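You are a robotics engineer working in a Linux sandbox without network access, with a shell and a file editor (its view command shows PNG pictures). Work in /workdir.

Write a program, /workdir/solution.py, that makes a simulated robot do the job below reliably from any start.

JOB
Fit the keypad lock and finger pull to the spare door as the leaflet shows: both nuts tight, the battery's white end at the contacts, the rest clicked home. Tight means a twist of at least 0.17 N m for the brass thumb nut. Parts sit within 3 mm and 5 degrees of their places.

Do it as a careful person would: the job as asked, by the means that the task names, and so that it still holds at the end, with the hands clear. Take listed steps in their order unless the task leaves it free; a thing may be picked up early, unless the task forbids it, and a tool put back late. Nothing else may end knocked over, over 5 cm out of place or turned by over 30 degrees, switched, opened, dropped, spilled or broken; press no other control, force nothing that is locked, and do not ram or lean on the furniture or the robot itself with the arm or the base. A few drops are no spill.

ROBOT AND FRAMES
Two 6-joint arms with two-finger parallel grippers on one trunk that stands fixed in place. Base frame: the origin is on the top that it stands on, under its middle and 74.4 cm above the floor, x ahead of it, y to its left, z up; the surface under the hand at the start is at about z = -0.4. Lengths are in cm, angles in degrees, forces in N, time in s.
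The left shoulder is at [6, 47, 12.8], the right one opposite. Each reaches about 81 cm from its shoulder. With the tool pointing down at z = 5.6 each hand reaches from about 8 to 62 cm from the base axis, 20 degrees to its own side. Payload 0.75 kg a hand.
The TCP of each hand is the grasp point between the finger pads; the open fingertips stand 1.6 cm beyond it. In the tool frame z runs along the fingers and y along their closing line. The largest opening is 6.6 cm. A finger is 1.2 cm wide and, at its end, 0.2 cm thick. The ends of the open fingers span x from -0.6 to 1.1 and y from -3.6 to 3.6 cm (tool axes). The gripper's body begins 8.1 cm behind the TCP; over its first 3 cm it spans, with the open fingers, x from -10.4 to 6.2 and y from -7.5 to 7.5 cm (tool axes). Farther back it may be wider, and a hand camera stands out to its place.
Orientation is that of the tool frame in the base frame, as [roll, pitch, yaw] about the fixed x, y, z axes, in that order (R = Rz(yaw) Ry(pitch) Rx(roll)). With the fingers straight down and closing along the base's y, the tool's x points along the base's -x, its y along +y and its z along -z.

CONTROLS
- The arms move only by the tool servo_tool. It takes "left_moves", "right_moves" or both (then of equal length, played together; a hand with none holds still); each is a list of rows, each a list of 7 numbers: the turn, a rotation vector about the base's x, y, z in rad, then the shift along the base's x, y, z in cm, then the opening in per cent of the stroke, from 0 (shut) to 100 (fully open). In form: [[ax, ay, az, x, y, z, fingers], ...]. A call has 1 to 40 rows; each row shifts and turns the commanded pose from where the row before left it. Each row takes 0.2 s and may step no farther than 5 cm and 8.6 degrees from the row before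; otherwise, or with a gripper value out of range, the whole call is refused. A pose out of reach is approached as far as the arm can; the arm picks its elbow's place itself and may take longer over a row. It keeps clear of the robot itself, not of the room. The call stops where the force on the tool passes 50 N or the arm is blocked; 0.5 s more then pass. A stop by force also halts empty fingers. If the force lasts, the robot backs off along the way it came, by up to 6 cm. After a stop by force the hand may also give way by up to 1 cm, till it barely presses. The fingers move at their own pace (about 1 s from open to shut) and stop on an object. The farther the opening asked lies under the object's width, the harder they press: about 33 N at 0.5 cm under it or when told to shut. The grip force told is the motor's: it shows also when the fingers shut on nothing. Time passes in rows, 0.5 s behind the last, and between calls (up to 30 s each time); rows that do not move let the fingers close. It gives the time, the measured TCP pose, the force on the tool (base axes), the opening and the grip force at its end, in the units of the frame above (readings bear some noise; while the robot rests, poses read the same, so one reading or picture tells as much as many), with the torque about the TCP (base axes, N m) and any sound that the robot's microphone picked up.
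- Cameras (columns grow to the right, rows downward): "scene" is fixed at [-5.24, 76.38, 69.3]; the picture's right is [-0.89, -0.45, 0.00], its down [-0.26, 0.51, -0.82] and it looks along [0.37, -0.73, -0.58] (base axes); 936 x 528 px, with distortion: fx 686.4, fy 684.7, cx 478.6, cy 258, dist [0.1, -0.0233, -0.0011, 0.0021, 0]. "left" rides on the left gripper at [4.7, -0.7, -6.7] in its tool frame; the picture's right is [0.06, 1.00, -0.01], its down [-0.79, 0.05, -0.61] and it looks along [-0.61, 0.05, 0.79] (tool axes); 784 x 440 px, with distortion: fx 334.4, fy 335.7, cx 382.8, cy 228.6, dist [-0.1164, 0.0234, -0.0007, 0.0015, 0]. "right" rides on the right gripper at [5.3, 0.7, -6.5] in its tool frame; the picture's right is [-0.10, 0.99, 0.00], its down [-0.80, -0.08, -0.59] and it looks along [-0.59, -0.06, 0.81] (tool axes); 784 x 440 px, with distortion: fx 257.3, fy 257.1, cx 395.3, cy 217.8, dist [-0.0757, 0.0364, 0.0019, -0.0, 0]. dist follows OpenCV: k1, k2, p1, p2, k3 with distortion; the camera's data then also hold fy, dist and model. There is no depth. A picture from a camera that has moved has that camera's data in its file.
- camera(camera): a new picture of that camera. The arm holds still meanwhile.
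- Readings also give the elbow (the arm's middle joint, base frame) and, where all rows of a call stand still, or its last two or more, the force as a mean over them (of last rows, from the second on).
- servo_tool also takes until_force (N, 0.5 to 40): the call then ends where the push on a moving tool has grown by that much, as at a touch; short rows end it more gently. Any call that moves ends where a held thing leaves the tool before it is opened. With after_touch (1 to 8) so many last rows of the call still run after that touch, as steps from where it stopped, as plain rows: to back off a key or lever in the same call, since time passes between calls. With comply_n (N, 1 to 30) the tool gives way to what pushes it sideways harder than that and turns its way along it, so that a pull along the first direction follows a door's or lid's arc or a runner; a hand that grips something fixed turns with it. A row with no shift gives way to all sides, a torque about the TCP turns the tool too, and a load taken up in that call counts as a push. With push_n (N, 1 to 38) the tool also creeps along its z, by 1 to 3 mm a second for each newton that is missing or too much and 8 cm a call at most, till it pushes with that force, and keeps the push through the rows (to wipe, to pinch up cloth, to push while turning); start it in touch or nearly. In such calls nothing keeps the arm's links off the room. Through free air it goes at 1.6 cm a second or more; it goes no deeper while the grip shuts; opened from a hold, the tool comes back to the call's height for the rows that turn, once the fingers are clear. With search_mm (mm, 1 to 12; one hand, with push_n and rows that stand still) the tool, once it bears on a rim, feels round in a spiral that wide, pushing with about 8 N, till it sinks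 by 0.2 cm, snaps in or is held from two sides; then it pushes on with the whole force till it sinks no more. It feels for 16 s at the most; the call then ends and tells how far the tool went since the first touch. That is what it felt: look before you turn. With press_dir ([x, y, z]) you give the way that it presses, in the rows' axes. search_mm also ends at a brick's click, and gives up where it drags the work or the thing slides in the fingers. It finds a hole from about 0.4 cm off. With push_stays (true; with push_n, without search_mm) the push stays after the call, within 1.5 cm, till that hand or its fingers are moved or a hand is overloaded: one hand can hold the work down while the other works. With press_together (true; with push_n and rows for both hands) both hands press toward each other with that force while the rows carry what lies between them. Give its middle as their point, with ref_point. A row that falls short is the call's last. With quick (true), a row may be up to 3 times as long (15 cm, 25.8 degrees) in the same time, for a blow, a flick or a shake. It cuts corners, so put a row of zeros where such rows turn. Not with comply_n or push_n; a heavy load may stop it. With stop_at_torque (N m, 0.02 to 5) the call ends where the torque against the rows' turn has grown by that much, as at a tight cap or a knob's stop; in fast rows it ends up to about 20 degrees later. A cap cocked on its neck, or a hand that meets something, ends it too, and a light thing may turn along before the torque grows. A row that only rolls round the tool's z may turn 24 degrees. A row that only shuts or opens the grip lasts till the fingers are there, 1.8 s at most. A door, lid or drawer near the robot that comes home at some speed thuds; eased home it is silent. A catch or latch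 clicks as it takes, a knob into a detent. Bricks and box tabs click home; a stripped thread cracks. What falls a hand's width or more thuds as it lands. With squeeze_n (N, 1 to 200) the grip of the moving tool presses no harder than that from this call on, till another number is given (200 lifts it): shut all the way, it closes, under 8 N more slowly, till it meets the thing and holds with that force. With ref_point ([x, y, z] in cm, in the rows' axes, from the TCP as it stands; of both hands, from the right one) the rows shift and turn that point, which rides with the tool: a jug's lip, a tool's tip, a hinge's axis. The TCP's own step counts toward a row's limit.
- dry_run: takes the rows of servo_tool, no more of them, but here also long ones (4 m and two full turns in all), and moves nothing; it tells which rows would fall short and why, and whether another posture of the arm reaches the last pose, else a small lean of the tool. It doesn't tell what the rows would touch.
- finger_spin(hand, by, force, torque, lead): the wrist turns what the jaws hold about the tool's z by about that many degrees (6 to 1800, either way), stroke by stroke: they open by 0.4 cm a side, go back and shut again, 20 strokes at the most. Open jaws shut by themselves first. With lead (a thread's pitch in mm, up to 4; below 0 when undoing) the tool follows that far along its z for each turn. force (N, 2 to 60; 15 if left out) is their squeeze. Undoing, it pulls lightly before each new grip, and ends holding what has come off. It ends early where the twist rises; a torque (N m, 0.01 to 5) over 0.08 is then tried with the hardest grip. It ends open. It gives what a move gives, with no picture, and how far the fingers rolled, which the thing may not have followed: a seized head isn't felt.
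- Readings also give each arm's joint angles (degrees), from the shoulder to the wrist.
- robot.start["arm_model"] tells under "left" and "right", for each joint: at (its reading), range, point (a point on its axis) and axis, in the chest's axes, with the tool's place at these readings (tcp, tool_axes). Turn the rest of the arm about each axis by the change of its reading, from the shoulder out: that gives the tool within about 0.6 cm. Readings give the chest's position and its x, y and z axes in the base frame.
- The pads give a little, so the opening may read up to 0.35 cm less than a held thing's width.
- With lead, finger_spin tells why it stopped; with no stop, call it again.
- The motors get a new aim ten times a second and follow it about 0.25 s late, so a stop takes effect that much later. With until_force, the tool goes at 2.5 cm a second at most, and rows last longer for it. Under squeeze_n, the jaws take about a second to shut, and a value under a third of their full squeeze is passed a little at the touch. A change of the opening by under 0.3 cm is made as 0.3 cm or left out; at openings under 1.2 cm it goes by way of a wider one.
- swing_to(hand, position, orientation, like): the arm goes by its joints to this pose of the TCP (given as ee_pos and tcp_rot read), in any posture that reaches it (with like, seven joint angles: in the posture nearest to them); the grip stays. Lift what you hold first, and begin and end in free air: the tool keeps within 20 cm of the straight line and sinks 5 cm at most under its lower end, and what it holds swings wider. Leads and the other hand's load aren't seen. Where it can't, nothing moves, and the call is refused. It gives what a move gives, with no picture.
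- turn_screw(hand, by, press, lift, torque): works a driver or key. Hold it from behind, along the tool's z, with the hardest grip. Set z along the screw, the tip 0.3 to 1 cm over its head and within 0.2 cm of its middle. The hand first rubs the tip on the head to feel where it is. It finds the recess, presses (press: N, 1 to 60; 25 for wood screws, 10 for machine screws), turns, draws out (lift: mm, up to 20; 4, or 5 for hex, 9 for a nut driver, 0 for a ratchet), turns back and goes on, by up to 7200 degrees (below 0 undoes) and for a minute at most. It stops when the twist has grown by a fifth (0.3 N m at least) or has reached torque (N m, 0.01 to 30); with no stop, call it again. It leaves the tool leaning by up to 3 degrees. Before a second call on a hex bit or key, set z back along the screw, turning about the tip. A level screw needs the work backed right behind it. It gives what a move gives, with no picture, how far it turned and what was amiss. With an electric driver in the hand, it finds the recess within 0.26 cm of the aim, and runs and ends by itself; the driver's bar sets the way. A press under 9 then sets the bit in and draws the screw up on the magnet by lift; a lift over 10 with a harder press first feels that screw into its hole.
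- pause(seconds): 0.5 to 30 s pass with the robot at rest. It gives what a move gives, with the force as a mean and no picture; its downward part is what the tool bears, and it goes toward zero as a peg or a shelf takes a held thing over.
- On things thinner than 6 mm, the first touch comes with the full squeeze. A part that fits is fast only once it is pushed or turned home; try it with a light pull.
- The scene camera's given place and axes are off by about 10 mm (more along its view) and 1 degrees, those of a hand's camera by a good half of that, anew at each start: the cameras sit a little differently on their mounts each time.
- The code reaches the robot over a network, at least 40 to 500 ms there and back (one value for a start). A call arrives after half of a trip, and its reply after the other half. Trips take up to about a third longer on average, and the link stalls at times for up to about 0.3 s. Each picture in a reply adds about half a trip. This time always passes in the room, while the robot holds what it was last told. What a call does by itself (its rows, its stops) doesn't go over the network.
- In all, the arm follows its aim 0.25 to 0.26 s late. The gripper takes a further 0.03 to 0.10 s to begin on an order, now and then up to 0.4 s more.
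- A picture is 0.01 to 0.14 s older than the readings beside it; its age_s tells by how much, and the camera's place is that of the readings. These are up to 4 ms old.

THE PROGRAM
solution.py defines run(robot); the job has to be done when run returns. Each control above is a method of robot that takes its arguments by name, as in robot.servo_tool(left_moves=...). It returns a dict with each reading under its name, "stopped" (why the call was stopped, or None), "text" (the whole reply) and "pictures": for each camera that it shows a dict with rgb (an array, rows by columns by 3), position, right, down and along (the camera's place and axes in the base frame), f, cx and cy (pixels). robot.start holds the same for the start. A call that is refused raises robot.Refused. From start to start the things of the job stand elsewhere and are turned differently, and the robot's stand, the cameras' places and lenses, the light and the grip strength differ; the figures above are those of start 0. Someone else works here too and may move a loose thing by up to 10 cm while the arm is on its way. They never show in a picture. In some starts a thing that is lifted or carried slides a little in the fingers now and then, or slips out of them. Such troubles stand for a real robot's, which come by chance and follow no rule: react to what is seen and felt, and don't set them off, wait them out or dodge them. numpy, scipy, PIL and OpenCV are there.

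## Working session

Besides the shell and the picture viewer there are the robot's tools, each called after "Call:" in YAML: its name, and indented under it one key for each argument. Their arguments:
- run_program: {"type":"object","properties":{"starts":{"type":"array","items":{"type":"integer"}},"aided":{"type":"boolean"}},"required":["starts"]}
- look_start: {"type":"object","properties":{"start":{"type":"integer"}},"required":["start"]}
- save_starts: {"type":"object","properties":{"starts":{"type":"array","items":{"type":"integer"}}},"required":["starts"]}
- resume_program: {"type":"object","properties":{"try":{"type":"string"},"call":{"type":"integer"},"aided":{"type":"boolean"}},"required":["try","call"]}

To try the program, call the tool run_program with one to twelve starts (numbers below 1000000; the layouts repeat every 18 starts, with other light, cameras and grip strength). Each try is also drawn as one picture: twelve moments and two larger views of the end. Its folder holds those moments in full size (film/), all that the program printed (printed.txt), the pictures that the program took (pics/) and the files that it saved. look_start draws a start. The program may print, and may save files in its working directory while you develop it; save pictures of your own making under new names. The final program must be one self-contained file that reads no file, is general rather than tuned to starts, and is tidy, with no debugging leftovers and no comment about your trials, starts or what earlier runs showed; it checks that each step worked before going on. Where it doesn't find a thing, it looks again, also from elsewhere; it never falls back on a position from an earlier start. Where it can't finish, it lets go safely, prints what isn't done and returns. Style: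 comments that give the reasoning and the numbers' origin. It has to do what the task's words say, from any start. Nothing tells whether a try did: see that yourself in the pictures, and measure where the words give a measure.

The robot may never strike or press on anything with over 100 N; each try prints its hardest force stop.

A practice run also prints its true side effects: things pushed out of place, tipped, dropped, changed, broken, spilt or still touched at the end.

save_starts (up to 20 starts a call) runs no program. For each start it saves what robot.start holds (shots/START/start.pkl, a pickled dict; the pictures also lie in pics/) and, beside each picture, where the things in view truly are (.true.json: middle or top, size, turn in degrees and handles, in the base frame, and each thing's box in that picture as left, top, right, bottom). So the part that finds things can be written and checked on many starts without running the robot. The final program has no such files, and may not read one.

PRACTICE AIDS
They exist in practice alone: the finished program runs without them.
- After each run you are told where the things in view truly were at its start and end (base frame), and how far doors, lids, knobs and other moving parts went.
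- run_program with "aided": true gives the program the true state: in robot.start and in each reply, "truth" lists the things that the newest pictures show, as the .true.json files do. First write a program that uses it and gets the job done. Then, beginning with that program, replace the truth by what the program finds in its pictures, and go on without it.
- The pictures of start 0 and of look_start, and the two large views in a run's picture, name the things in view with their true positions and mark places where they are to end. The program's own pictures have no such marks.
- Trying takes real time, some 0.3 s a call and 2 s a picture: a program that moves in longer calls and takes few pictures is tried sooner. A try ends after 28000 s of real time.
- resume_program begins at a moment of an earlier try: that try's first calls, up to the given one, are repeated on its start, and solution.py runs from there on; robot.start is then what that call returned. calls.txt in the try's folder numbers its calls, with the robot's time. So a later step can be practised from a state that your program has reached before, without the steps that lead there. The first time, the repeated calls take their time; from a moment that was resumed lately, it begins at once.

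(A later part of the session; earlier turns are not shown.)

```bash
cd /workdir; cat src/g_hands.py
```

```text
# ------------------------------------------------------------------------------------------
# Handling: looking, travelling, taking and putting down.
# ------------------------------------------------------------------------------------------

PARK = (28, 38, 30, 0)
# For the left hand, mirrored for the right: x, y, z, turn, opening. Together these show the
# bench on that side and the door, and the fingers at several openings.
SURVEY = ((28, 38, 30, 0, 0), (42, 30, 30, 0, 0), (30, 26, 30, -60, STROKE), (26, 16, 28, -15, 4),
          (16, 24, 30, -40, STROKE), (2, 24, 30, 0, 2), (32, 38, 28, -90, 0), (24, 30, 30, 45, 0))
# How a thing may lie after a fall, as turns from upright in degrees.
FACES = [(0, 0, 0), (90, 0, 0), (-90, 0, 0), (180, 0, 0)]
LEANS = [(25, 0, 0), (-25, 0, 0), (0, 18, 0), (0, -18, 0), (55, 0, 0), (0, -90, 0)]
# Poses, in a thing's own frame, that show up to 0.85 of the same edges: end for end about the cover's
# keys, the plate's frame or the battery's green, and off by a row of keys.
LOOKALIKES = {
    COVER: [at(8.2 * flip + 1.867 * rows, yaw=np.pi * flip)
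            for flip in (0, 1) for rows in (-1, 0, 1) if flip or rows] + [at(yaw=np.pi)],
    PLATE: [at(2 * x, yaw=np.pi) for x in (0, Plate.FRAME_X)],
    BATTERY: [at(2 * x, yaw=np.pi) for x in (-0.175, -0.75)],
}
KIT = (COVER, PULL, PLATE, STAND, BATTERY, NUT, NUT, KNOB)  # the plainest to see come first


class Hands:
    def __init__(self, robot):
        self.world = World()
        self.arms = {hand: Arm(robot, self.world, hand) for hand in SIDE}
        self.fitted = []  # the spots of the parts that are on the door for good
        self.unproven = []  # where searches have ended since the fingers last got hold of a thing
        self.variants = {hand: cycle((0, 1, -1)) for hand in SIDE}
        _D.job = self  # dev

    def go_high(self, arm, x, y, z, turn):
        side = SIDE[arm.hand]
        self.travel(arm, at(x, y * side, z, turn * side * DEG) @ DOWN)

    def park(self, arm):
        if norm(arm.tool[:3, 3] * [1, SIDE[arm.hand], 1] - PARK[:3]) > 6:
            self.go_high(arm, *PARK)

    def make_way_for(self, arm):
        """The arms do not keep clear of each other by themselves."""
        for other in self.arms.values():
            if other is not arm:
                self.park(other)

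    def travel(self, arm, tool):
        """Up, across and down. It crosses as low as is clear, so a slipping part falls little."""
        toward = unit(SHOULDER[arm.hand] - tool[:3, 3])[:2]
        for _ in range(8):  # beyond the arm's length, a little nearer will do
            if self.world.joints(arm.hand, at(*-0.1 * toward) @ tool) is None:
                tool = at(*0.4 * toward) @ tool
        room, goal = Room(self.world), arm.joints(tool)
        points = hand_points(max(arm.opening, arm.width))
        if arm.held:
            points = np.vstack([points, place(arm.grip, shape_points(arm.held))])
        lowest = min(arm.tool[2, 3], tool[2, 3])
        inward = inverse(arm.hand, at(24, 26 * SIDE[arm.hand], 16, -45 * DEG * SIDE[arm.hand]) @ DOWN)
        error = arm.tool @ inv(arm.reading)
        best = -np.inf, None, None
        heights = np.arange(lowest, max(lowest, 20) + 1, 1.5)
        for stops, height in product(([goal], [inward, goal]), heights):
            course = [reading for start, end in zip([arm.q] + stops, stops)
                      for reading in arm.course(start, end, height)]
            gap = min(room.gap(place(error @ reading, points)) for reading in course[1:-1])
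            if gap > best[0] + 0.2:
                best = gap, height, course
            if gap > 2.5:
                break
        gap, height, course = best
        if gap < 1: LOG("   tight travel", gap, height)  # dev
        if gap < min(room.gap(place(at(z=height - arm.tool[2, 3]) @ arm.tool, points)), 0.5) - 0.5:
            raise Setback(f"the {arm.hand} hand has no free way to {tool[:3, 3].round()}")
        arm.rise(height - 0.5)
        # At the end of its reach the arm may stop a little short; the last line makes up for that.
        if arm.send([arm.reading] + course[1:]) and norm((arm.tool - tool)[:2, 3]) > 5:
            raise Setback(f"the {arm.hand} arm was stopped on its way")
        arm.aim = arm.reading
        if miss(tool, [1.5] * 3, 3 * DEG, arm.tool) > 1:
            arm.line(tool)

    def overview(self, arm):
        """Pictures of all that lies on this arm's side; each time from somewhat other places."""
        self.make_way_for(arm)
        views, variant = [], next(self.variants[arm.hand])
        for x, y, z, turn, opening in SURVEY:
            self.go_high(arm, x, y, z - 3 * abs(variant), turn + 12 * variant)
            if abs(opening - arm.opening) > 0.1:
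                arm.set_fingers(opening)
            views.append(arm.view())
        return views

    def survey(self):
        world, views = self.world, []
        world.mounts.clear()
        for arm in self.arms.values():
            self.park(arm)
        for hand, arm in self.arms.items():
            own = self.overview(arm)
            fit = find_mount([view for view in own if view.width > 1.5], arm.stated_mount)
            if fit.share < 0.6:
                raise Setback(f"the {hand} camera does not show its fingers")
            world.mounts[hand] = inv(fit.pose)
            for view in own:
                view.blot_fingers(world.mounts[hand])
            views += own
        if not world.find_door(views):
            raise Setback("the door was not found")
        LOG("door", world.door.value, world.bench.value[2], len(world.sightings))  # dev
        for shape in KIT:
            found = world.candidates(shape, views, world.bench.pose @ at(30), 52)
            found = [(support, T) for support, T in found if self.plausible(shape, T)]
            for batch in found[:4], found[4:16]:  # a half hidden thing has little support
                rated = [(support, world.agreement(views, shape, T, rough(T)), T)
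                         for support, T in batch]
                _, share, T = max(rated or [(0, 0, None)], key=lambda item: item[0] * (item[1] - 0.5))
                LOG(shape.name, share, T is not None and (T[:2, 3], TRUTH(shape, T)))  # dev
                if share > 0.65:
                    self.note(shape, world.bench, T)
                    break

    def note(self, shape, parent, T, height_doubt=0.02):
        """Enters a loose thing. The key is taken to be where its stand is, until it is fitted."""
        if shape is STAND and KEY not in [spot.shape for spot in self.fitted]:
            for key in self.loose(KEY):
                self.world.remove(key)
            self.note(KEY, parent, T @ at(z=Stand.KEY_FOOT))
        return self.world.add(shape, parent, T, (2, 2, height_doubt, 0.5))

    def loose(self, *shapes):
        return [spot for spot in self.world.present if spot.shape in shapes and spot not in self.fitted]

    def mates(self, shape):
        """The spots that are in the same place as this shape, and so do not hide or block it."""
        return self.loose(KEY, STAND) if shape in (KEY, STAND) else []

    def plausible(self, shape, T, ignore=()):
        """Whether a thing could lie there: within reach, and neither in another nor on the leaflet."""
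        room, middle = Room(self.world, ignore), place(T, [[0, 0, 2.7 if shape is KEY else 0.7]])
        return (min(norm(middle[0] - shoulder) for shoulder in SHOULDER.values()) < 76
                and middle[0, 0] > NEAR_END and room.trespass(middle) < 3.5
                and room.gap(middle) > 0 and can_stay(shape, T))

    def look(self, arm):
        """Takes a picture and learns from the held part, the door and the fitted parts in it."""
        world, view = self.world, arm.view()
        if arm.held:
            self.check_grip(arm, view)
        for spot in [world.door] + self.fitted:
            fit = world.sight(view, spot)
            if fit.share > 0.7 and fit.count > 15:
                world.record(view, spot, fit)
            if fit.count > 5 and fit.share < 0.8: LOG("   weak", spot.shape.name, fit.count, fit.share)  # dev
        world.solve(view)
        _D.views[-1]["camera"] = world.camera(view)  # dev
        return view

    def check_grip(self, arm, view):
        """Measures how the part sits in the fingers: it may have slid, or tipped about their line.

        One picture tells little of its distance, so it is taken to have slid only up or down.
        """
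        arm.check_hold()
        fresh = arm.first_grip is None
        taken = arm.grip if fresh else arm.first_grip
        slides = [0.05, 0.05, 0.08] if fresh else [0.02, 0.02, 0.2]
        doubt = np.r_[abs(taken[:3, :3].T) @ [1, 3, 6 if arm.held in (NUT, KNOB) else 1] * DEG,
                      abs((arm.tool @ taken)[:3, :3].T) @ slides]
        best = None
        for drop, tip in product((0, 0.4, 0.8, -0.4), (0, 8, -8)):
            start = at(z=-drop) @ arm.tool @ pose(rot([0, tip * DEG, 0]), UP) @ at(z=-1) @ taken
            fit = self.world.fit([view], arm.held, start, doubt, WIDE_REACHES[2:], arm.held)
            if best is None or fit.share > best.share + 0.08:
                best = fit
            if best.share > 0.85:
                break
        else:
            doubt = [0.07] * 3 + [0.15] * 3
            fit = self.world.fit([view], arm.held, arm.tool @ arm.grip, doubt, WIDE_REACHES, arm.held)
            best = fit if fit.share > best.share + 0.15 else best
        grip = self.world.mounts[arm.hand] @ best.pose
        LOG("   grip", best.count, best.share, "change", TW(at(z=-1) @ grip @ inv(taken) @ at(z=1)))  # dev
        if best.share > 0.55:
            arm.grip = grip
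            view.holding = [(arm.held, grip)]
        if fresh:
            arm.first_grip = arm.grip

    def spot_again(self, view, spot):
        """Seeks a loose thing where it was and, unless it is plainly there, farther round.

        Gives its new spot. A pose that is far from the old one has to fit clearly better.
        """
        world, shape = self.world, spot.shape
        mates, finds = [spot] + self.mates(shape), []
        centre = at(z=spot.guess[2] - spot.value[2]) @ spot.pose

        def consider(T, start, weight):
            fit = world.fit([view], shape, start, rough(T), own=spot)
            finds.append((fit.share >= 0.6 and fit.count >= 20, weight * fit.merit, fit, T))
            finds.sort(key=lambda find: find[:2])

        consider(centre, centre, 1)
        for radius, weight in ((2.5, 1), (13, 0.7)):
            for _, T in world.candidates(shape, [view], centre, radius, mates)[:4]:
                if self.plausible(shape, T, mates):
                    T = named_like(shape, T, centre)
                    consider(T, T, weight)
            found, _, fit, T = finds[-1]
            if found and fit.share > 0.88:
                break
        for twin in LOOKALIKES.get(shape, ()):
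            consider(T @ twin, world.camera(view) @ fit.pose @ twin, 0.7)
        found, _, fit, T = finds[-1]
        LOG("   again", shape.name, [(f.count, round(f.share, 2)) for _, _, f, _ in finds[::-1][:4]])  # dev
        if not found:
            self.lose(spot)
        world.remove(spot)
        spot = self.note(shape, spot.parent, T, spot.doubt[2])
        world.record(view, spot, fit)
        world.solve(view, 3)
        return spot

    def lose(self, spot, why="is no longer where it was"):
        self.world.remove(spot)
        self.world.lost[spot.shape] = spot.pose
        raise Setback(f"the {spot.shape.name} {why}")

    def nearer_arm(self, point):
        return min(self.arms.values(), key=lambda arm: norm(point - SHOULDER[arm.hand]))

    def views_of(self, point, distance):
        """Pictures of a place from up to three sides."""
        arm = self.nearer_arm(point)
        self.make_way_for(arm)
        arm.opening = STROKE
        x, y, _ = point - SHOULDER[arm.hand]
        views = []
        for turn in (-70, 0, 70):
            with suppress(Setback):  # a side that cannot be reached is done without
                tool = at(*point, np.arctan2(y, x) + turn * DEG) @ DOWN
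                views.append(self.lookout(arm, tool, distance))
        return views

    def levels(self, point, radius):
        """The heights that a thing could be lying at round this point."""
        door = self.world.door.pose
        from_middle = abs(place(inv(door), point)[:2] - Door.leaf.mean(0))
        beyond = float(max(from_middle - np.ptp(Door.leaf, axis=0) / 2))
        heights = [self.world.bench.pose[2, 3]] * (beyond > -radius) + [door[2, 3]] * (beyond < radius)
        tops = [spot.pose[2, 3] + spot.shape.TOP for spot in self.fitted
                if spot.shape in (PLATE, COVER) and norm(spot.pose[:2, 3] - point[:2]) < radius + 8]
        return heights + tops[-1:]

    def guesses(self, shape, views, point, radius, tips):
        """Likely poses of a thing on any level, tipped by any of these turns; the best first."""
        found, mates = [], self.mates(shape)
        in_slot = [self.world.door.pose[2, 3] - 1] * (shape is PULL and radius < 10)
        for height, tip in product(self.levels(point, radius) + in_slot, tips):
            foot = Stand.KEY_FOOT if shape is KEY and not any(tip) else 0
            centre = at(*point[:2], height + foot) @ resting(shape, rot(np.multiply(tip, DEG)))
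            if can_stay(shape, centre):
                each = self.world.candidates(shape, views, centre, radius, mates)[:30]
                found += [(support, T) for support, T in each if self.plausible(shape, T, mates)][:2]
        return [T for _, T in sorted(found, key=lambda item: -item[0])]

    def leads(self, shape, last):
        """Places worth a close look: where the thing was last, then what ever wider views show."""
        if last is not None:
            point = np.r_[last[:2, 3], max(self.levels(last[:3, 3], 1))]
            yield point
            wide = self.guesses(shape, self.views_of(point, 22), point, 18, FACES)
            yield from apart([T[:3, 3] for T in wide], 2)
        for arm in self.arms.values():
            middle = np.array([28, 20 * SIDE[arm.hand], 0])
            wide = self.guesses(shape, self.overview(arm), middle, 40, FACES[:2])
            yield from apart([T[:3, 3] for T in wide], 3)

    def examine(self, shape, point):
        """Looks closely round a point. Gives the likeliest pose of the thing, and how well it fits."""
        world, mates = self.world, self.mates(shape)
        views, found = self.views_of(point, 9 + 0.7 * radius_of(shape)), [(0, at(*point))]
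        for start in self.guesses(shape, views, point, 7, FACES + LEANS)[:16]:
            fit = world.fit(views, shape, start, [0.15] * 3 + [0.7] * 3, WIDE_REACHES[:-2])
            T = world.camera(views[0]) @ fit.pose
            lying = self.settled(shape, T)
            foot = at(z=-Stand.KEY_FOOT * (shape is KEY and tilt_of(T) < 10 * DEG)) @ lying
            gap = Room(world, mates).gap(place(foot, shape_points(shape)))
            if self.plausible(shape, T, mates) and abs(gap) < 0.75:  # it has to rest on something
                found.append((world.agreement(views, shape, T, [DEG] * 3 + [0.15] * 3), lying))
        LOG("   search", shape.name, point, sorted({(round(s * 100), round(tilt_of(T) / DEG)) for s, T in found[1:]})[::-1][:6])  # dev
        share, T = max(found, key=lambda item: item[0] + credit(shape, item[1]))
        return share, world.turned_by_colour(views, T) if shape is BATTERY and share else T

    def settled(self, shape, T):
        """A thing that is seen nearly flat on one of its faces, or nearly on a surface, is just so."""
        face = max([*T[:3, :3].T, *-T[:3, :3].T], key=lambda axis: axis[2])
        if face[2] > np.cos(5 * DEG):
            T = pose(rot(np.cross(face, UP)) @ T[:3, :3], T[:3, 3])
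        drop = min((level - underside(shape, T) for level in self.levels(T[:3, 3], 9)), key=abs)
        return at(z=drop) @ T if abs(drop) < 0.45 else T

    def search(self, shape):
        """Finds a thing that has fallen, was moved or was never seen, however it lies."""
        world, finds = self.world, []
        last = world.lost.get(shape)
        for point in self.leads(shape, last):
            share, T = self.examine(shape, point)
            if share > 0.55 and norm(T[:2, 3] - point[:2]) > 4:
                share, T = self.examine(shape, T[:3, 3])
            # By chance up to 0.7 of a small thing's edges agree: so the place has to be likely too.
            away = 15 if last is None else min(norm((T - last)[:2, 3]), 15)
            repeats = min(sum(norm(T[:2, 3] - other) < 4 for other in self.unproven), 3)
            if share > (0.7 if last is None else 0.58):
                finds.append((share - 0.008 * away - 0.05 * repeats, T))
                if finds[-1][0] > 0.67:
                    break
        if not finds:
            raise Impasse(f"the {shape.name} was not found")
        _, T = max(finds, key=lambda find: find[0])
        if last is not None and max(tilt_of(T), tilt_of(last)) < 20 * DEG:
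            T = named_like(shape, T, last)
        LOG("   found", T[:3, 3], TRUTH(shape, T))  # dev
        self.unproven.append(T[:2, 3])
        world.lost.pop(shape, None)
        on_door = underside(shape, T) > world.door.pose[2, 3] - 2.5
        return self.note(shape, world.door if on_door else world.bench, T, 0.1)

    def locate(self, shape):
        if shape is KEY and STAND in self.world.lost:
            self.search(STAND)
        spots = self.loose(shape)
        return spots[-1] if spots and shape not in self.world.lost else self.search(shape)

    def lookout(self, arm, tool, distance):
        """Goes back from this pose along the camera's line of sight, or as near that as it can."""
        room, tool = Room(self.world), levelled(tool @ DOWN) @ DOWN
        margins, turns = ((0, 1.3), (3, 0.7)), (0, 30, -30, 60, -60, 120, -120, 180)
        for (leave, spare), turn, lean, back in product(margins, turns, (0, 10, 20, 30), (0.45, 0.2, 0)):
            T = (tool @ at(yaw=turn * DEG) @ pose(rot([0, -lean * DEG, 0]), 0)
                 @ at(back * distance, 0, -distance))
            hand = place(T, hand_points(STROKE))
            if (length_left(arm.hand, T) > spare and strain(arm.hand, T) < np.inf
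                    and room.gap(hand) > 1.5 and room.trespass(hand) <= leave and arm.can_reach(T)):
                self.travel(arm, T)
                return self.look(arm)
        raise Setback(f"there is no room to look at {tool[:3, 3].round()}")

    def take(self, arm, spot, grasp):
        """Takes hold of a thing whose spot was just checked."""
        world, shape = self.world, spot.shape
        room = Room(world, [spot])
        # Hover with the tips just over the thing, or as much higher as the run-up needs.
        hover = 1.2 if shape is PLATE and grasp.width > 1 else 2.2
        hover += 2 * (shape is COVER and tilt_of(spot.pose) > FALLEN)  # held deep, and at a slant
        points = hand_points(grasp.opening)
        while hover < 6:
            q = arm.joints(spot.pose @ grasp.tool @ at(z=-hover))
            if min(room.gap(place(world.tool(arm.hand, q + share * RUN_UP), points))
                   for share in (0, 0.25, 0.5, 1)) > 0.6:
                break
            hover += 0.7
        arm.opening = grasp.opening
        self.travel(arm, spot.pose @ grasp.tool @ at(z=-hover - 1.5))
        for tolerance in (0.4, 0.1, 0.1):
            goal = spot.pose @ grasp.tool @ at(z=-hover)
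            miss_of = partial(miss, goal, [tolerance, 1.5 * tolerance, 0.5], 1.5 * DEG)
            if miss_of(arm.tool) < 1:
                break
            arm.settle(goal, miss_of, 5)
            view = self.look(arm)
            fit = world.sight(view, spot, WIDE_REACHES[2:])
            LOG("   hover", fit.count, fit.share, TW(inv(spot.pose) @ world.camera(view) @ fit.pose))  # dev
            if fit.share < (0.45 if tilt_of(spot.pose) > FALLEN else 0.55):
                raise Setback(f"the {shape.name} is not under the hand")
            world.record(view, spot, fit)
            world.solve(view)
        goal = spot.pose @ grasp.tool
        arm.advance(goal)
        LOG("   at grasp", TW(inv(goal) @ arm.tool), arm.force, TRUTH(shape, spot.pose))  # dev
        if miss(goal, [0.9, 0.9, 0.8 if grasp.width else 1.5], 5 * DEG, arm.tool) > 1:
            arm.shift(-goal[:3, 2] * (hover + 3))
            raise Setback(f"the fingers did not get round the {shape.name}")
        arm.set_fingers(0)
        LOG("   shut", arm.width, TW(inv(goal) @ arm.tool), arm.force)  # dev
        # The pads centre the thing between them, and square it to them.
        off = to_twist(inv(goal) @ arm.tool) * [0, 1, shape in (NUT, KNOB), 1, 0, 1]
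        grip, width = inv(grasp.tool @ from_twist(off)), grasp.width
        if tilt_of(spot.pose) > FALLEN and arm.width < width - 0.4:
            grip, width = flat_to_pads(shape, grip)
        if width and not -0.5 < arm.width - width < 0.45:
            arm.set_fingers(grasp.opening)
            arm.shift(-goal[:3, 2] * (hover + 3))
            self.lose(spot, "was missed by the fingers")
        self.unproven = []
        arm.held, arm.held_width, arm.grip, arm.first_grip = shape, arm.width, grip, None
        for taken in [spot] + (self.loose(KEY) if shape is STAND else []):
            world.remove(taken)
        self.look(arm)

    def let_go(self, arm, spare=1.0):
        arm.held = None
        arm.set_fingers(min(arm.width + spare, STROKE))
        arm.shift(-arm.tool[:3, 2] * 2)
        arm.rise(arm.tool[2, 3] + 2.5)

    def put(self, arm, parent, T):
        """Sets the held thing down at about this pose. What will topple is sought anew."""
        shape = arm.held
        self.travel(arm, at(z=3) @ T @ inv(arm.grip))
        self.look(arm)
        goal = at(z=0.7) @ T @ inv(arm.grip)
        arm.settle(goal, partial(miss, goal, [0.4, 0.4, 0.4], 1.5 * DEG), 3)
        arm.sink((arm.tool @ arm.grip)[2, 3] - T[2, 3], 0.15)
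        rest = arm.tool @ arm.grip
        LOG("   put", TW(inv(T) @ rest), tilt_of(T) / DEG, arm.force)  # dev
        if tilt_of(T) < 5 * DEG and shape is not KEY:
            self.note(shape, parent, at(*rest[:2, 3], T[2, 3], yaw_of(rest)))
        else:
            self.world.lost[shape] = rest
        arm.relax()
        self.let_go(arm, 1.4 if abs(arm.tool[2, 1]) < 0.3 else 0.5)


def rough(T):
    """The doubt, in a thing's own axes, of a first find: sure are only its height and its tilt."""
    axes = abs(T[:3, :3].T)
    return np.r_[axes @ [0.5 * DEG, 0.5 * DEG, 0.2], axes @ [0.4, 0.4, 0.15]]


def can_stay(shape, T):
    """The plate is too flat to stay on an edge, and on edge any straight line would pass for it."""
    return shape is not PLATE or tilt_of(T) < 30 * DEG


def credit(shape, T):
    """What speaks for a pose besides its edges: things mostly lie flat on a face, and upright.

    Upside down the cover is a bare outline, which fits the upright one as well.
    """
    flat, upright = abs(T[2, :3]).max() > np.cos(DEG), tilt_of(T) < 30 * DEG
    return 0.05 * flat + upright * (0.1 if shape is COVER else 0.02)


def flat_to_pads(shape, grip):
    """The grip on a thing that lay aslant, once the pads have turned it flat to them, and its width."""
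    face = max([*grip[:3, :3].T, *-grip[:3, :3].T], key=lambda axis: axis[1])
    grip = pose(rot(unit(np.cross(face, [0, 1, 0])) * np.arccos(min(face[1], 1))), 0) @ grip
    across = place(grip, shape_points(shape))[:, 1]
    return at(y=-across.min() - np.ptp(across) / 2) @ grip, np.ptp(across)


def named_like(shape, T, other):
    """Of the turns in which a thing at T looks the same, the one nearest to another pose."""
    turn = yaw_of(other) - yaw_of(T)
    return T @ at(yaw=turn - (wrap(turn, shape.period) if shape.period else 0))


def apart(points, count):
    """The first few of these points that lie well away from each other."""
    out = []
    for point in points:
        if all(norm(point[:2] - other[:2]) > 5 for other in out):
            out.append(point)
    return out[:count]


def miss(goal, shift, turn, T):
    """How far a pose is from the goal, as a multiple of the tolerances along and about its axes."""
    twist = to_twist(inv(goal) @ T)
    return max(norm(twist[3:] / shift), abs(twist[:3] / turn).max())
```

```bash
cd /workdir; cat src/b_shapes.py; cat /tmp/t.py; cat dev/lib.py; cat dev/onlynut.py
```

```text
# ------------------------------------------------------------------------------------------
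# Shapes. Every thing is a few upright convex prisms. Its edges are rows of
# [point (3), tangent (3), outward direction (3), shade, length, stretch]: the picture is more
# of that shade inside the edge than outside, and a stretch is one straight side or one circle.
# ------------------------------------------------------------------------------------------

DARK, LIGHT, BLUE, BRASS, RED, GREEN, ANY = range(7)
# Mixes of red, green and blue. Those of the colours are nought on greys, so shadows drop out.
SHADES = np.array([[-1 / 3] * 3, [1 / 3] * 3, [-1, 0, 1], [0.5, 0.5, -1], [1, -1, 0],
                   [-0.8, 1, -0.2], [0, 0, 0]], np.float32)


def rect(length, width, x=0.0, y=0.0):
    return np.array([[1, -1], [1, 1], [-1, 1], [-1, -1]]) * [length / 2, width / 2] + [x, y]


def disc(diameter, x=0.0, y=0.0, sides=24):
    """A polygon whose sides touch the circle."""
    angles = (np.arange(sides) + 0.5) * 2 * np.pi / sides
    return np.c_[np.cos(angles), np.sin(angles)] * diameter / 2 / np.cos(np.pi / sides) + [x, y]


def walls(polygon):
    """The sides of an anticlockwise polygon and their outward normals."""
    sides = np.roll(polygon, -1, axis=0) - polygon
    return sides, unit(sides[:, ::-1] * [1, -1])


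def line(start, end, outward, shade, step=0.3):
    start, end = np.asarray(start, float), np.asarray(end, float)
    length = norm(end - start)
    count = max(1, int(length / step + 0.437))
    rows = np.empty((count, 12))
    rows[:, :3] = start + np.outer((np.arange(count) + 1) / (count + 1), end - start)
    rows[:, 3:] = *((end - start) / length), *outward, shade, length / (count + 1), 0
    rows[0, 11] = 1
    return rows


def rim(polygon, height, shade, step=0.3, keep=None):
    """The edges round a polygon; each side may lie at a height of its own."""
    sides, normals = walls(polygon)
    heights = np.broadcast_to(height, len(polygon))
    keep = np.ones(len(polygon), bool) if keep is None else np.asarray(keep, bool)
    if len(polygon) > 8:
        zeros = np.zeros(len(polygon))
        rows = np.c_[polygon + sides / 2, heights, unit(sides), zeros, normals, zeros,
                     zeros + shade, norm(sides), zeros][keep]
        rows[::6, 11] = 1
        return rows
    return np.vstack([np.empty((0, 12))] + [
        line([*corner, z], [*(corner + side), z], [*normal, 0], shade, step)
        for corner, side, normal, z, kept in zip(polygon, sides, normals, heights, keep) if kept])


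def facing(polygon, eye):
    return ((eye[:2] - polygon) * walls(polygon)[1]).sum(1) > 0


def silhouette(polygon, low, high, eye, shade, step=0.3, foot=True):
    """The outline of a prism: the edges between a face that is seen and one that is not."""
    front = facing(polygon, eye)
    normals = walls(polygon)[1]
    rows = [rim(polygon, high, shade, step, front != (eye[2] > high)),
            rim(polygon, low, shade, step, foot & (front != (eye[2] < low)))]
    rows[0][:, 8], rows[1][:, 8] = 1, -1
    for i in np.flatnonzero(front != np.roll(front, 1)):
        outward = [*(normals[i] + normals[i - 1]), 0]
        rows.append(line([*polygon[i], low], [*polygon[i], high], outward, shade, step))
    return np.vstack(rows)


def floor_seen(polygon, low, high, eye, shade):
    """The outline of what shows of a pit's floor: near walls by their top, far ones by the foot."""
    near = facing(polygon, eye)
    rows = rim(polygon, np.where(near, high, low), shade)
    rays = rows[:, :3] - eye
    normals = walls(polygon)[1]
    keep = np.ones(len(rows), bool)
    for z in (low, high):
        hits = eye[:2] + rays[:, :2] * ((z - eye[2]) / rays[:, 2:])
        keep &= (hits @ normals.T - (polygon * normals).sum(1)).max(1) < 0.01
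    return rows[keep]


def hidden(points, eye, solids, margin=-0.03):
    """Which points lie behind one of the prisms (polygon, low, high), grown by the margin."""
    out = np.zeros(len(points), bool)
    for polygon, low, high in solids:
        normals = walls(polygon)[1]
        faces = np.vstack([np.c_[normals, np.zeros(len(normals))], UP, -UP])
        room = np.r_[(polygon * normals).sum(1), high, -low] + margin - faces @ eye
        rate = (points - eye) @ faces.T + 1e-12
        crossing = room / rate
        enter = np.where(rate < 0, crossing, 0).max(1)
        leave = np.where(rate > 0, crossing, 1).min(1)
        out |= np.maximum(enter, 0) < np.minimum(leave, 1)
    return out


# The sizes below are the kit's, measured from many close pictures. A part's frame has its origin
# in the middle of its underside and x along its length, toward the end that goes away from the
# robot on the leaflet. Of each: solids; face, the height of its most telling edges; period, the
# turn after which it looks the same; cell, the grain in cm at which it is sought.


class Door:
    """The origin is the middle of the slot, on the top face; the lock goes on the +y side."""
    name, face, period, cell = "door", 0.0, 2 * np.pi, 0.5
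    HEIGHT, LOCK_Y, STUD_X, STUD_TOP = 3.8, 7.5, 6.6, 2.2
    leaf, slot, label = rect(36, 37, 0, -5.02), rect(9.36, 2.36), rect(5.24, 7.44, 10, -11.5)
    clamps = [(rect(2.4, 3.78, x, 14.61), 0, 0.3) for x in (-13, 13)]
    blocks = [(rect(2.4, 2.9, x, 15.05), -3.8, 0) for x in (-13, 13)]
    battens = [(rect(3.6, 45, x, -5), -3.8, -1.8) for x in (-13, 13)]
    hinges = [(rect(5, 0.6, x, -23.85), -1.3, -0.3) for x in (-12, 12)]
    studs = [(rect(0.5, 0.5, x, 7.5), 0, 2.2) for x in (-STUD_X, STUD_X)]
    # The leaf in four convex pieces round the slot.
    pieces = [(rect(*size), -1.8, 0) for size in ((36, 12.3, 0, 7.33), (36, 22.34, 0, -12.35),
                                                  (13.32, 37, 11.34, -5.02), (13.32, 37, -11.34, -5.02))]
    solids = pieces + clamps + blocks + battens + hinges + studs

    def __init__(self, near_sides=True):
        self.near_sides = near_sides

    def edges(self, eye):
        rows = [rim(self.slot, 0, DARK, 0.4), rim(self.label, 0, LIGHT, 0.5),
                rim(self.leaf, -0.06, ANY, 1.2, self.near_sides | ~facing(self.leaf, eye))]
        rows += [rim(top, high, DARK, 0.5, ~facing(top, eye)) for top, _, high in self.clamps]
        rows = np.vstack(rows)
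        return rows[~hidden(rows[:, :3], eye, self.clamps + self.blocks)]


class Pull:
    name, face, period, cell = "finger pull", 2.0, np.pi, 0.25
    flange, body = (rect(10.16, 3.15), 1.55, 1.97), (rect(9.3, 2.2), 0, 1.55)
    solids = [flange, body]

    def edges(self, eye):
        rows = np.vstack([silhouette(*self.flange, eye, BLUE), silhouette(*self.body, eye, BLUE),
                          rim(rect(8.62, 1.78), 2.0, DARK)])
        return rows[~hidden(rows[:, :3], eye, self.solids)]


class Plate:
    name, face, period, cell = "lock plate", 1.3, 2 * np.pi, 0.2
    TOP, FRAME_X, SPINDLE_X = 1.0, 1.81, -3.41
    body, frame = (rect(16.8, 5.04), 0, TOP), (rect(5.55, 3.34, FRAME_X), TOP, 1.59)
    contacts = (rect(0.3, 2.1, 4.42), TOP, 2.4)
    spindle = (rect(0.68, 0.68, SPINDLE_X), TOP, 4.38)
    solids = [(rect(17.4, 5.6), 0, 0.3), body, frame, contacts, spindle]

    def edges(self, eye):
        rows = np.vstack([silhouette(*self.frame, eye, DARK), silhouette(*self.spindle, eye, BRASS),
                          floor_seen(rect(4.98, 2.77, self.FRAME_X), *self.frame[1:], eye, LIGHT),
                          rim(self.body[0], self.TOP, ANY, 0.7)]
                         + [rim(disc(0.75, side * Door.STUD_X, 0, 12), self.TOP, DARK)
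                            for side in (-1, 1)])
        return rows[~hidden(rows[:, :3], eye, [self.body, self.contacts, self.spindle])]


class Nut:
    name, face, period, cell = "thumb nut", 1.3, 0.0, 0.15
    solids = [(disc(2.5), 0, 1.4)]
    knurl = (disc(2.39, sides=37), 0.25, 1.33)

    def edges(self, eye):
        hole = rim(disc(0.65), 1.4 if eye[2] > 0.7 else 0, DARK)
        return np.vstack([silhouette(*self.knurl, eye, BRASS), hole])


class Battery:
    """A green block with a white band on top at its +x end, and two terminals beyond that."""
    name, face, period, cell = "battery", 1.75, 2 * np.pi, 0.2
    BAND = 0.9
    body = (rect(4.45, 2.6, -0.175), 0, 1.75)
    solids = [body]
    marks = np.vstack([rim(rect(1.1, 2.5, 1.5), 1.75, LIGHT, 0.15, (1, 1, 0, 1)),
                       line([BAND, -1.2, 1.75], [BAND, 1.2, 1.75], [1, 0, 0], GREEN)])

    def edges(self, eye):
        rows = silhouette(*self.body, eye, GREEN, 0.2)
        if eye[2] < self.face:
            return rows
        green = rows[:, 0] < np.where(rows[:, 2] > 1.7, self.BAND, 2.0)
        return np.vstack([rows[green], self.marks])

    def green_toward(self, points, eye):
        """Which of the lines of sight through these points meet its green."""
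        beyond, band = 2 * points - eye, (rect(1.15, 2.6, 1.475), 1.7, 1.8)
        return hidden(beyond, eye, self.solids) & ~(hidden(beyond, eye, [band]) & (eye[2] > self.face))


class Cover:
    name, face, period, cell = "keypad cover", 3.0, 2 * np.pi, 0.25
    TOP = 2.9
    body = (rect(17.4, 5.56), 0, TOP)
    solids = [body]
    marks = np.vstack([rim(rect(1.45, 1.23, 1.3 + 1.867 * i, 1.564 * j), 3.04, LIGHT, 0.7)
                       for i in range(4) for j in (-1, 0, 1)]
                      + [rim(disc(1.35, Plate.SPINDLE_X), TOP, ANY)])

    def edges(self, eye):
        rows = silhouette(*self.body, eye, DARK, 0.4)
        return np.vstack([self.marks, rows]) if eye[2] > self.TOP else rows


class Knob:
    """The keyway runs along x; the underside has the square hole for the spindle."""
    name, face, period, cell = "knob", 2.5, np.pi, 0.1
    solids = [(disc(3.2), 0, 2.5)]
    band = (disc(3.2, sides=12), 0, 2.25)
    top = np.vstack([rim(disc(2.95), 2.5, ANY), rim(rect(0.845, 0.225), 2.5, DARK, 0.08)])

    def edges(self, eye):
        slope = (eye[2] - self.face / 2) / norm(eye[:2])
        if slope > 0.85:
            # From high above, the shiny side mirrors the bench, so that the foot does not show.
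            rows = silhouette(*self.band, eye, ANY, 0.5, foot=slope < 1.15)
            return np.vstack([self.top, rows[rows[:, 2] < 2.2]])
        # From the side it is mostly seen after a fall, at any roll: so its holes count as round.
        rows = silhouette(disc(3.2), 0.1, 2.4, eye, ANY, 0.4)
        if abs(slope) < 0.3:
            return rows
        end, hole = (2.45, 0.3) if slope > 0 else (0.05, 0.85)
        return np.vstack([rows, rim(disc(3.05), end, ANY, keep=facing(disc(3.05), eye)),
                          rim(disc(hole, sides=14), end, DARK)])


class Key:
    """The red bow is a thin core, padded all round; the blade shows only from the side."""
    name, face, period, cell = "key", 3.0, np.pi, 0.15
    PADDING = 0.28
    core = (rect(1.83, 0.04), 1.78, 3.59)
    corners = np.array([[0.915 * x, 0, 2.685 + 0.905 * z, 0.707 * x, 0, -0.707 * z, x, 0, z, RED, 0.1, 1]
                        for x in (-1, 1) for z in (-1, 1)])
    solids = [(rect(2.4, 0.6), 1.5, 3.87), (rect(0.8, 0.2), 0, 1.5)]
    blade = np.vstack([line([-0.41, 0, 0], [0.41, 0, 0], -UP, ANY, 0.2)]
                      + [line([x, 0, low], [x, 0, high], [x, 0, 0], ANY, 0.2)
                         for half, low, high in ((0.41, 0, 1.1), (0.62, 1.1, 1.5))
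                         for x in (-half, half)])

    def edges(self, eye):
        front = np.r_[0, np.sign(eye[1]), np.zeros(10)]
        rows = np.vstack([silhouette(*self.core, eye, RED, 0.15), self.corners])
        outward = unit(np.cross(rows[:, 3:6], rows[:, :3] - eye))
        rows[:, 6:9] = outward * np.sign((outward * rows[:, 6:9]).sum(1))[:, None]
        rows[:, :3] += self.PADDING * rows[:, 6:9]
        return np.vstack([rows, self.blade + 0.1 * front]) if abs(eye[1]) > eye[2] - 2 else rows


class Stand:
    name, face, period, cell = "key stand", 1.8, np.pi / 2, 0.2
    KEY_FOOT = 0.7
    solids = [(rect(4.4, 4.4), 0, 1.8)]

    def edges(self, eye):
        return silhouette(*self.solids[0], eye, BRASS)


@lru_cache
def shape_points(shape):
    return np.vstack([rim(polygon, z, ANY, 0.7)[:, :3] for polygon, low, high in shape.solids
                      for z in (low, high - 0.05)]
                     + [np.c_[polygon, np.full(len(polygon), (low + high) / 2)]
                        for polygon, low, high in shape.solids if len(polygon) == 4])


def radius_of(shape):
    return max(norm(polygon).max() for polygon, _, _ in shape.solids)


def underside(shape, T):
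    return place(T, shape_points(shape))[:, 2].min()


def resting(shape, rotation):
    """The pose of a shape that is turned like this and rests on the origin."""
    points = shape_points(shape) @ rotation.T
    return pose(rotation, -points.min(0) - np.ptp(points, axis=0) * [0.5, 0.5, 0])


class Tipped:
    """A shape that leans or lies on another face, in a level frame under its middle."""
    period = 2 * np.pi

    def __init__(self, shape, rotation):
        size = np.ptp(shape_points(shape) @ rotation.T, axis=0)
        self.shape, self.inner = shape, resting(shape, rotation)
        self.solids = [(rect(*size[:2]), 0, size[2])]
        self.face, self.cell = 0.6 * size[2], shape.cell

    def edges(self, eye):
        rows = self.shape.edges(place(inv(self.inner), eye))
        turn = self.inner[:3, :3].T
        return np.c_[place(self.inner, rows[:, :3]), rows[:, 3:6] @ turn, rows[:, 6:9] @ turn,
                     rows[:, 9:]]


DOOR, PULL, PLATE, NUT, BATTERY = Door(), Pull(), Plate(), Nut(), Battery()
COVER, KNOB, KEY, STAND = Cover(), Knob(), Key(), Stand()

TIP = 1.58  # the fingertips' z in the tool frame
# Corners of one finger: x, y outward from its pad, z.
FINGER = np.array([[-0.15, -0.02, 1.6], [0.9, -0.02, 1.6], [-0.15, 0.3, 1.6], [0.9, 0.3, 1.6],
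                   [1.4, 0.2, -0.9], [1.4, 1.5, -0.9], [-1.7, 0.4, -2.4], [-1.7, 2.0, -2.4],
                   [2.1, 0.6, -4], [2.1, 3.8, -4], [-3.6, 0.9, -8], [-3.6, 3.8, -8]])


def finger_edges(width):
    rows = []
    for side in (1, -1):
        tip_a, tip_b, back, flank, front = (
            np.array([[-0.13, -0.01, 1.55], [0.85, 0, 1.57], [-1.59, 0.396, -2.4],
                      [0.85, 0.172, 1.57], [1.33, 1.271, -0.9]]) + [0, width / 2, 0]) * [1, side, 1]
        rows += [line(tip_a, tip_b, [0, -side, 1], DARK, 0.12),
                 line(tip_a, back, [-1, -side, 0], DARK, 0.2),
                 line(flank, front, [1, 0, 0], DARK, 0.2)]
    return np.vstack(rows)


exec(open('/workdir/dev/lib.py').read())
run='058_start139'
J=state(run,70); D=J.world.door.pose
sp=[s for s in J.loose(NUT) if s.pose[0,3]<25][0]; print(place(inv(D),sp.pose[:3,3]), yaw_of(sp.pose))
for lx,ly in ((-16.6,-24.7),(-16.5,-24.2),(-16.3,-23.8),(-16.1,-23.5),(-16.1,-23.1),(-16.1,-22.7)):
    J.world.remove(sp); p=place(D,[lx,ly,-3.8]); sp=J.world.add(NUT,J.world.bench,at(*p))
    t=time.time(); room=Room(J.world,[sp]); c=sorted([(grasp_cost(room,'right',NUT,sp.pose,g),i,g) for i,g in enumerate(grasps(NUT,sp.pose))],key=lambda x:x[0])
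    c=[x for x in c if x[0]<np.inf]; ok=[x for x in c[:60] if J.slide_for(J.arms['right'],sp,x[2]) is not None]
    print((lx,ly),len(c),len(ok),[(round(float(x[0]),1),x[2].width,round(float(tilt_of(x[2].tool@DOWN)/DEG))) for x in ok[:4]],round(time.time()-t,1))
import os; os.environ["OPENBLAS_NUM_THREADS"]="1"
import glob,pickle,time,sys
for f in sorted(glob.glob('/workdir/src/[a-z]_*.py')): exec(compile(open(f).read(),f,'exec'))
np.set_printoptions(precision=2,suppress=True,linewidth=190)
def rd(d,h): return pose(Rotation.from_euler('xyz',d[h+'_tcp_rot'],degrees=True).as_matrix(),d[h+'_ee_pos'])
def mkview(p,d,h,name=''):
    T=rd(d,h); v=View(h,p,inverse(h,T),d[h+'_gripper_width']); U,_,W=np.linalg.svd(np.array([p['right'],p['down'],p['along']]).T)
    v.stated=inv(T)@pose(U@W,p['position']); v.name=name; v.tool=T; return v
def tru(l):
    o={}
    for t in l: o.setdefault(t['name'].split()[-1],[]).append(at(*t['centre'][:2],t['foot_top_z'][0],(t['yaw']+90)*DEG))
    return o
def load(run):
    log=pickle.load(open(run+'/log.pkl','rb')); fs=sorted(glob.glob(run+'/pics/*.png'))[3:]; out=[]; last=log[0][2]; k=0
    for n,a,d,c in log:
        if 't' in d: last=d
        if n=='camera':
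            h=a['camera']; f=fs[k]; k+=1; assert h in f
            if h=='scene': continue
            v=mkview({**d['pictures'][h],'rgb':cv2.imread(f)[:,:,::-1]},last,h,f.split('/')[-1][:-4]); v.truth=tru(d.get('truth',[])); out.append(v)
    return out
def draw(v,T,rows,im=None,col=(0,255,0)):
    im=v.lens['rgb'][:,:,::-1].copy() if im is None else im
    for p in np.clip(v.project(place(T,rows[:,:3])),-1e4,1e4).round().astype(int): cv2.circle(im,tuple(p.tolist()),0,col,-1)
    return im
def crop(v,T,rows,size=300,txt=''):
    u=v.project(place(T,rows[:,:3])); ok=v.shows(u); w=u[ok] if ok.any() else np.array([[0,0],[783,439]]); c=(w.min(0)+w.max(0))/2; s=-size/((w.max(0)-w.min(0)).max()+24)
    im=cv2.warpAffine(v.lens['rgb'][:,:,::-1].copy(),np.array([[s,0,size/2-s*c[0]],[0,s,size/2-s*c[1]]]),(size,size),flags=2)
    ag=np.zeros(len(u),bool); ag[ok]=v.equations(T,rows,2)[1]
    for p,o,a in zip(u,ok,ag): cv2.circle(im,tuple(np.clip(((p-c)*s+size/2).round(),-1e4,1e4).astype(int).tolist()),1,(0,255,0) if a else (0,0,255) if o else (255,0,255),-1)
    cv2.putText(im,txt,(2,12),0,.45,(0,255,255)); return im
def sheet(L,cols,out='dev/m.jpg'):
    L=list(L)
    while len(L)%cols: L.append(L[0]*0)
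    cv2.imwrite(out,np.vstack([np.hstack(L[i:i+cols]) for i in range(0,len(L),cols)]))
SHN={type(s).__name__:s for s in (DOOR,PULL,PLATE,NUT,BATTERY,COVER,KNOB,KEY,STAND)}
def loadd(run,only=None):
    D=pickle.load(open(f'/workdir/runs/{run}/dev.pkl','rb')); out=[]
    fs=sorted(glob.glob(f'/workdir/runs/{run}/pics/*.png'),key=lambda f:int(f.split('/')[-1].split('_')[0]))[3:]
    for d,f in zip(D['views'],fs):
        if only is not None and d['n'] not in only: continue
        im=cv2.imread(f)
        if im is None: continue
        v=View(d['hand'],{**d['lens'],'rgb':im[:,:,::-1]},d['joints'],d['width'],[(SHN[s],g) for s,g in d['holding']]); v.d=d; v.n=d['n']; v.truth=tru(d['truth']); out.append(v)
        if 'mount' in d: v.blot_fingers(d['mount'])
    return out,D['log']
def LOG(*a): print(*['%.2f'%x if isinstance(x,float) else x for x in a])
def TW(T):
    t=to_twist(T); return f'{t[3:]} r{(t[:3]/DEG).round(1)}'
def TRUTH(*a): return ''
def offline(run):
    A,log=loadd(run); W=World(); import json
    for h in SIDE:
        vs=[v for v in A if v.hand==h]; p=vs[0].lens; st=inv(forward(h,vs[0].joints)[0])@pose(np.column_stack([p['right'],p['down'],p['along']]),p['position'])
        W.mounts[h]=inv(find_mount([v for v in vs if v.width>1.5][:4],st).pose)
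        for v in vs: v.blot_fingers(W.mounts[h])
    W.find_door(A[:14]); return W,A
class _D: pass
class FakeArm:
    def __init__(s,h): s.hand=h
    def can_reach(s,T): return True
def state(run,n=10**9):
    V=[v for v in pickle.load(open(f'/workdir/runs/{run}/dev.pkl','rb'))['views'] if v['n']<=n and 'present' in v]
    W=World(); J=Job.__new__(Job); J.world=W; J.fitted=[]; J.arms={h:FakeArm(h) for h in SIDE}; P=V[-1]['present']
    D=[T for s,T in P if s=='Door'][0]; W.bench.value[2]=D[2,3]-3.8; W.door=W.add(DOOR,W.bench,D)
    for s,T in P:
        if s!='Door':
            sp=W.add(SHN[s],W.bench if T[2,3]<D[2,3]-2 else W.door,T); l=place(inv(D),T[:3,3])
            if sp.parent is W.door and abs(l[0])<7.5 and -1<l[1]<9: J.fitted.append(sp)
    return J
def options(J,spot,k=8):
    room=Room(J.world,[spot]+J.mates(spot.shape)); c=sorted([(grasp_cost(room,h,spot.shape,spot.pose,g),i,h,g) for h in SIDE for i,g in enumerate(grasps(spot.shape,spot.pose))],key=lambda x:x[0])
    for cost,i,h,g in c[:k]:
        if cost<np.inf: print('  %.1f'%cost,h,TW(g.tool@DOWN),'w',g.width,'o %.1f'%g.opening,(lambda s:s and TW(inv(spot.pose)@s[-1]@spot.pose))(J.slide_for(J.arms[h],spot,g)))
def _a(self):
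    self.attempt(self.survey)
    for shape in KIT:
        self.attempt(self.locate, shape)
    door=self.world.door
    nuts=sorted(self.loose(NUT),key=lambda s:norm(place(inv(door.pose),s.pose[:3,3])[:2]-[-17,-24]))
    if abs(door.pose[1,3]-8.9)<1.5: return
    self.world.remove(nuts[0]); self.note(NUT,nuts[0].parent,nuts[0].pose)
    LOG('== thumb nut')
    yield self.attempt(self.fetch,NUT,[door.pose@at(-12,-5,0,t) for t in (0,1,2,3,4,5)])
Job.assemble=_a
```

```bash
cd /workdir; ls runs/058_start139 runs/058_start139/pics | head -40; ls runs/057_start139; cat runs/057_start139/printed.txt; cat runs/058_start139/log.txt | cut -c1-170 | head -80
```

```text
runs/058_start139:
calls.txt
dev.pkl
film
film.png
log.txt
pics
printed.txt
solution.py

runs/058_start139/pics:
000_left.json
000_left.png
000_right.json
000_right.png
000_scene.json
000_scene.png
007_left.json
007_left.png
011_left.json
011_left.png
016_left.json
016_left.png
021_left.json
021_left.png
026_left.json
026_left.png
031_left.json
031_left.png
036_left.json
036_left.png
040_left.json
040_left.png
046_right.json
046_right.png
050_right.json
050_right.png
055_right.json
055_right.png
060_right.json
calls.txt
film.png
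printed.txt
solution.py
Trying again: the thumb nut cannot be got from where it lies.
Trying again: the thumb nut cannot be got from where it lies.
Trying again: the thumb nut cannot be got from where it lies.
Trying again: the thumb nut cannot be got from where it lies.
Trying again: the thumb nut cannot be got from where it lies.
Trying again: the fingers did not get round the thumb nut.
Trying again: the thumb nut cannot be got from where it lies.
Trying again: the thumb nut cannot be got from where it lies.
Trying again: the thumb nut cannot be got from where it lies.
Trying again: the thumb nut cannot be got from where it lies.
Trying again: the fingers did not get round the thumb nut.
Trying again: the thumb nut cannot be got from where it lies.
Stopping: the thumb nut cannot be got from where it lies.
Not done: near nut, far nut, battery, keypad cover, knob, key, key stand back in its place.
[63 106s] door [40.52  2.57  3.8  -0.13] -0.57 12
[63 106s] keypad cover 0.99 (array([43.86, 43.82]), 'truth-est [-0.66  0.18 -0.03] yaw 3.8 tilt 0')
[63 106s] finger pull 1.00 (array([ 40.25, -38.75]), 'truth-est [ 0.15  0.45 -0.03] yaw 2.4 tilt 0')
[63 106s] lock plate 0.98 (array([35.4 , 23.71]), 'truth-est [-0.4   0.39 -0.03] yaw 1.4 tilt 0')
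[63 106s] key stand 0.97 (array([ 26.7, -41.1]), 'truth-est [ 0.1   0.5  -0.03] yaw 2.0 tilt 0')
[63 106s] battery 0.93 (array([ 36.3, -23.1]), 'truth-est [-0.1   0.4  -0.03] yaw 7.7 tilt 0')
[63 106s] thumb nut 0.99 (array([ 35.6, -31.6]), 'truth-est [-0.1   0.4  -0.03] yaw 0.0 tilt 0')
[63 106s] thumb nut 0.93 (array([ 20.35, -19.65]), 'truth-est [-0.15  0.25 -0.03] yaw 0.0 tilt 0')
[63 106s] knob 0.94 (array([54.1, 22.6]), 'truth-est [-0.5   0.5  -0.03] yaw -3.2 tilt 0')
[63 106s] == thumb nut
[64 106s]  fetch thumb nut right True [ 20.35 -19.65  -0.57] [-0.04 -0.04  2.18] r[  4.7 -11.4  44.8]
[68 142s]    again thumb nut [(67, 0.97), (67, 0.97)]
[69 142s]  fetch thumb nut right False [ 20.87 -19.81  -0.79] [0.   0.14 2.72] r[ 9.4 -9.4 89.6]
[73 147s]    again thumb nut [(66, 0.96), (66, 0.96)]
[76 153s]    settle 1 0.39
[78 154s]    hover 48 0.81 [-0.07 -0.05  0.17] r[ 0. -0. -0.]
[82 159s]    at grasp [-0.14 -0.13 -0.62] r[-0.4 -0.7  0.3] [-1.  -9.7 25.3] truth-est [-0.03  0.45  0.25] yaw -0.0 tilt 0
[83 160s]    shut 0.00 [-0.14 -0.13 -0.62] r[-0.4 -0.7  0.3] [-1.59 -9.41 24.68]
[85 161s]    grip 20 0.80 change [-0.29 -0.06 -0.15] r[-2.2 11.5  0.7]
[85 161s]    weak door 10 0.77
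[86 163s]    slid 2.50 [-0.68 -0.33  0.06] r[ 0.3 -0.7  0. ] [2.6 5.7 8. ]
[91 168s]  fetch thumb nut right True [ 19.44 -21.09  -0.84] [0.13 0.07 2.03] r[ 0.  0. 30.]
[95 173s]    again thumb nut [(67, 0.97), (67, 0.97)]
[96 173s]  fetch thumb nut right True [ 19.52 -20.72  -0.91] [0.11 0.11 2.03] r[ 0.  0. 45.]
[100 177s]    again thumb nut [(66, 0.96), (66, 0.96)]
[103 183s]    settle 1 0.24
[105 184s]    hover 58 0.84 [-0.06 -0.04  0.18] r[-0.2 -0.3  0. ]
[108 187s]    at grasp [-0.04  0.02 -0.05] r[ 0.  -0.2 -0.1] [-0.4  1.4  2.9] truth-est [-0.12  0.26  0.24] yaw 0.0 tilt 0
[109 188s]    shut 2.35 [0.05 0.01 0.04] r[-0.3  0.  -0.3] [-0.75 -0.28  2.66]
[111 189s]    grip 50 0.98 change [ 0.03 -0.01 -0.09] r[ 0.1 -1.2  0. ]
[119 202s]    grip 50 0.98 change [-0.02  0.    0.03] r[0.2 0.7 0. ]
[120 205s]    settle 1 0.99
[123 208s]    put [-0.14  0.42  0.04] r[ 0.5 -0.2  0.4] 0.00 [ 0.9  2.5 11.1]
[129 219s] cpu 124.43
```

Call:
look_start:
  start: 139

```text
t: 0.0
left_ee_pos: [31.19, 16.75, 25.78]
left_tcp_rot: [179.1, -0.8, 179.9]
left_wrist_force: [0.0, 0.5, -0.1]
left_moment: [0.04, 0.03, 0.01]
left_gripper_width: 6.61
left_grip_force: 0.1
left_joint angles: [50.2, 8.0, 0.0, 74.2, 0.0, 99.0, 50.0]
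left_elbow: [12.51, 39.29, 41.71]
right_ee_pos: [32.82, -12.52, 22.56]
right_tcp_rot: [-179.0, -0.9, -179.6]
right_wrist_force: [0.7, 0.6, 0.3]
right_moment: [0.01, 0.01, 0.02]
right_gripper_width: 6.61
right_grip_force: 0.0
right_joint angles: [52.1, 16.6, 0.0, 68.3, 0.1, 96.4, 51.6]
right_elbow: [14.8, -35.71, 39.91]
chest position: [0.02, 0.01, 12.8]
chest axes: [[1.0, 0.0, 0.0], [0.0, 1.0, 0.0], [0.0, 0.0, 1.0]]
pictures: runs/059_start139/pics/000_scene.png, runs/059_start139/pics/000_right.png, runs/059_start139/pics/000_left.png
```

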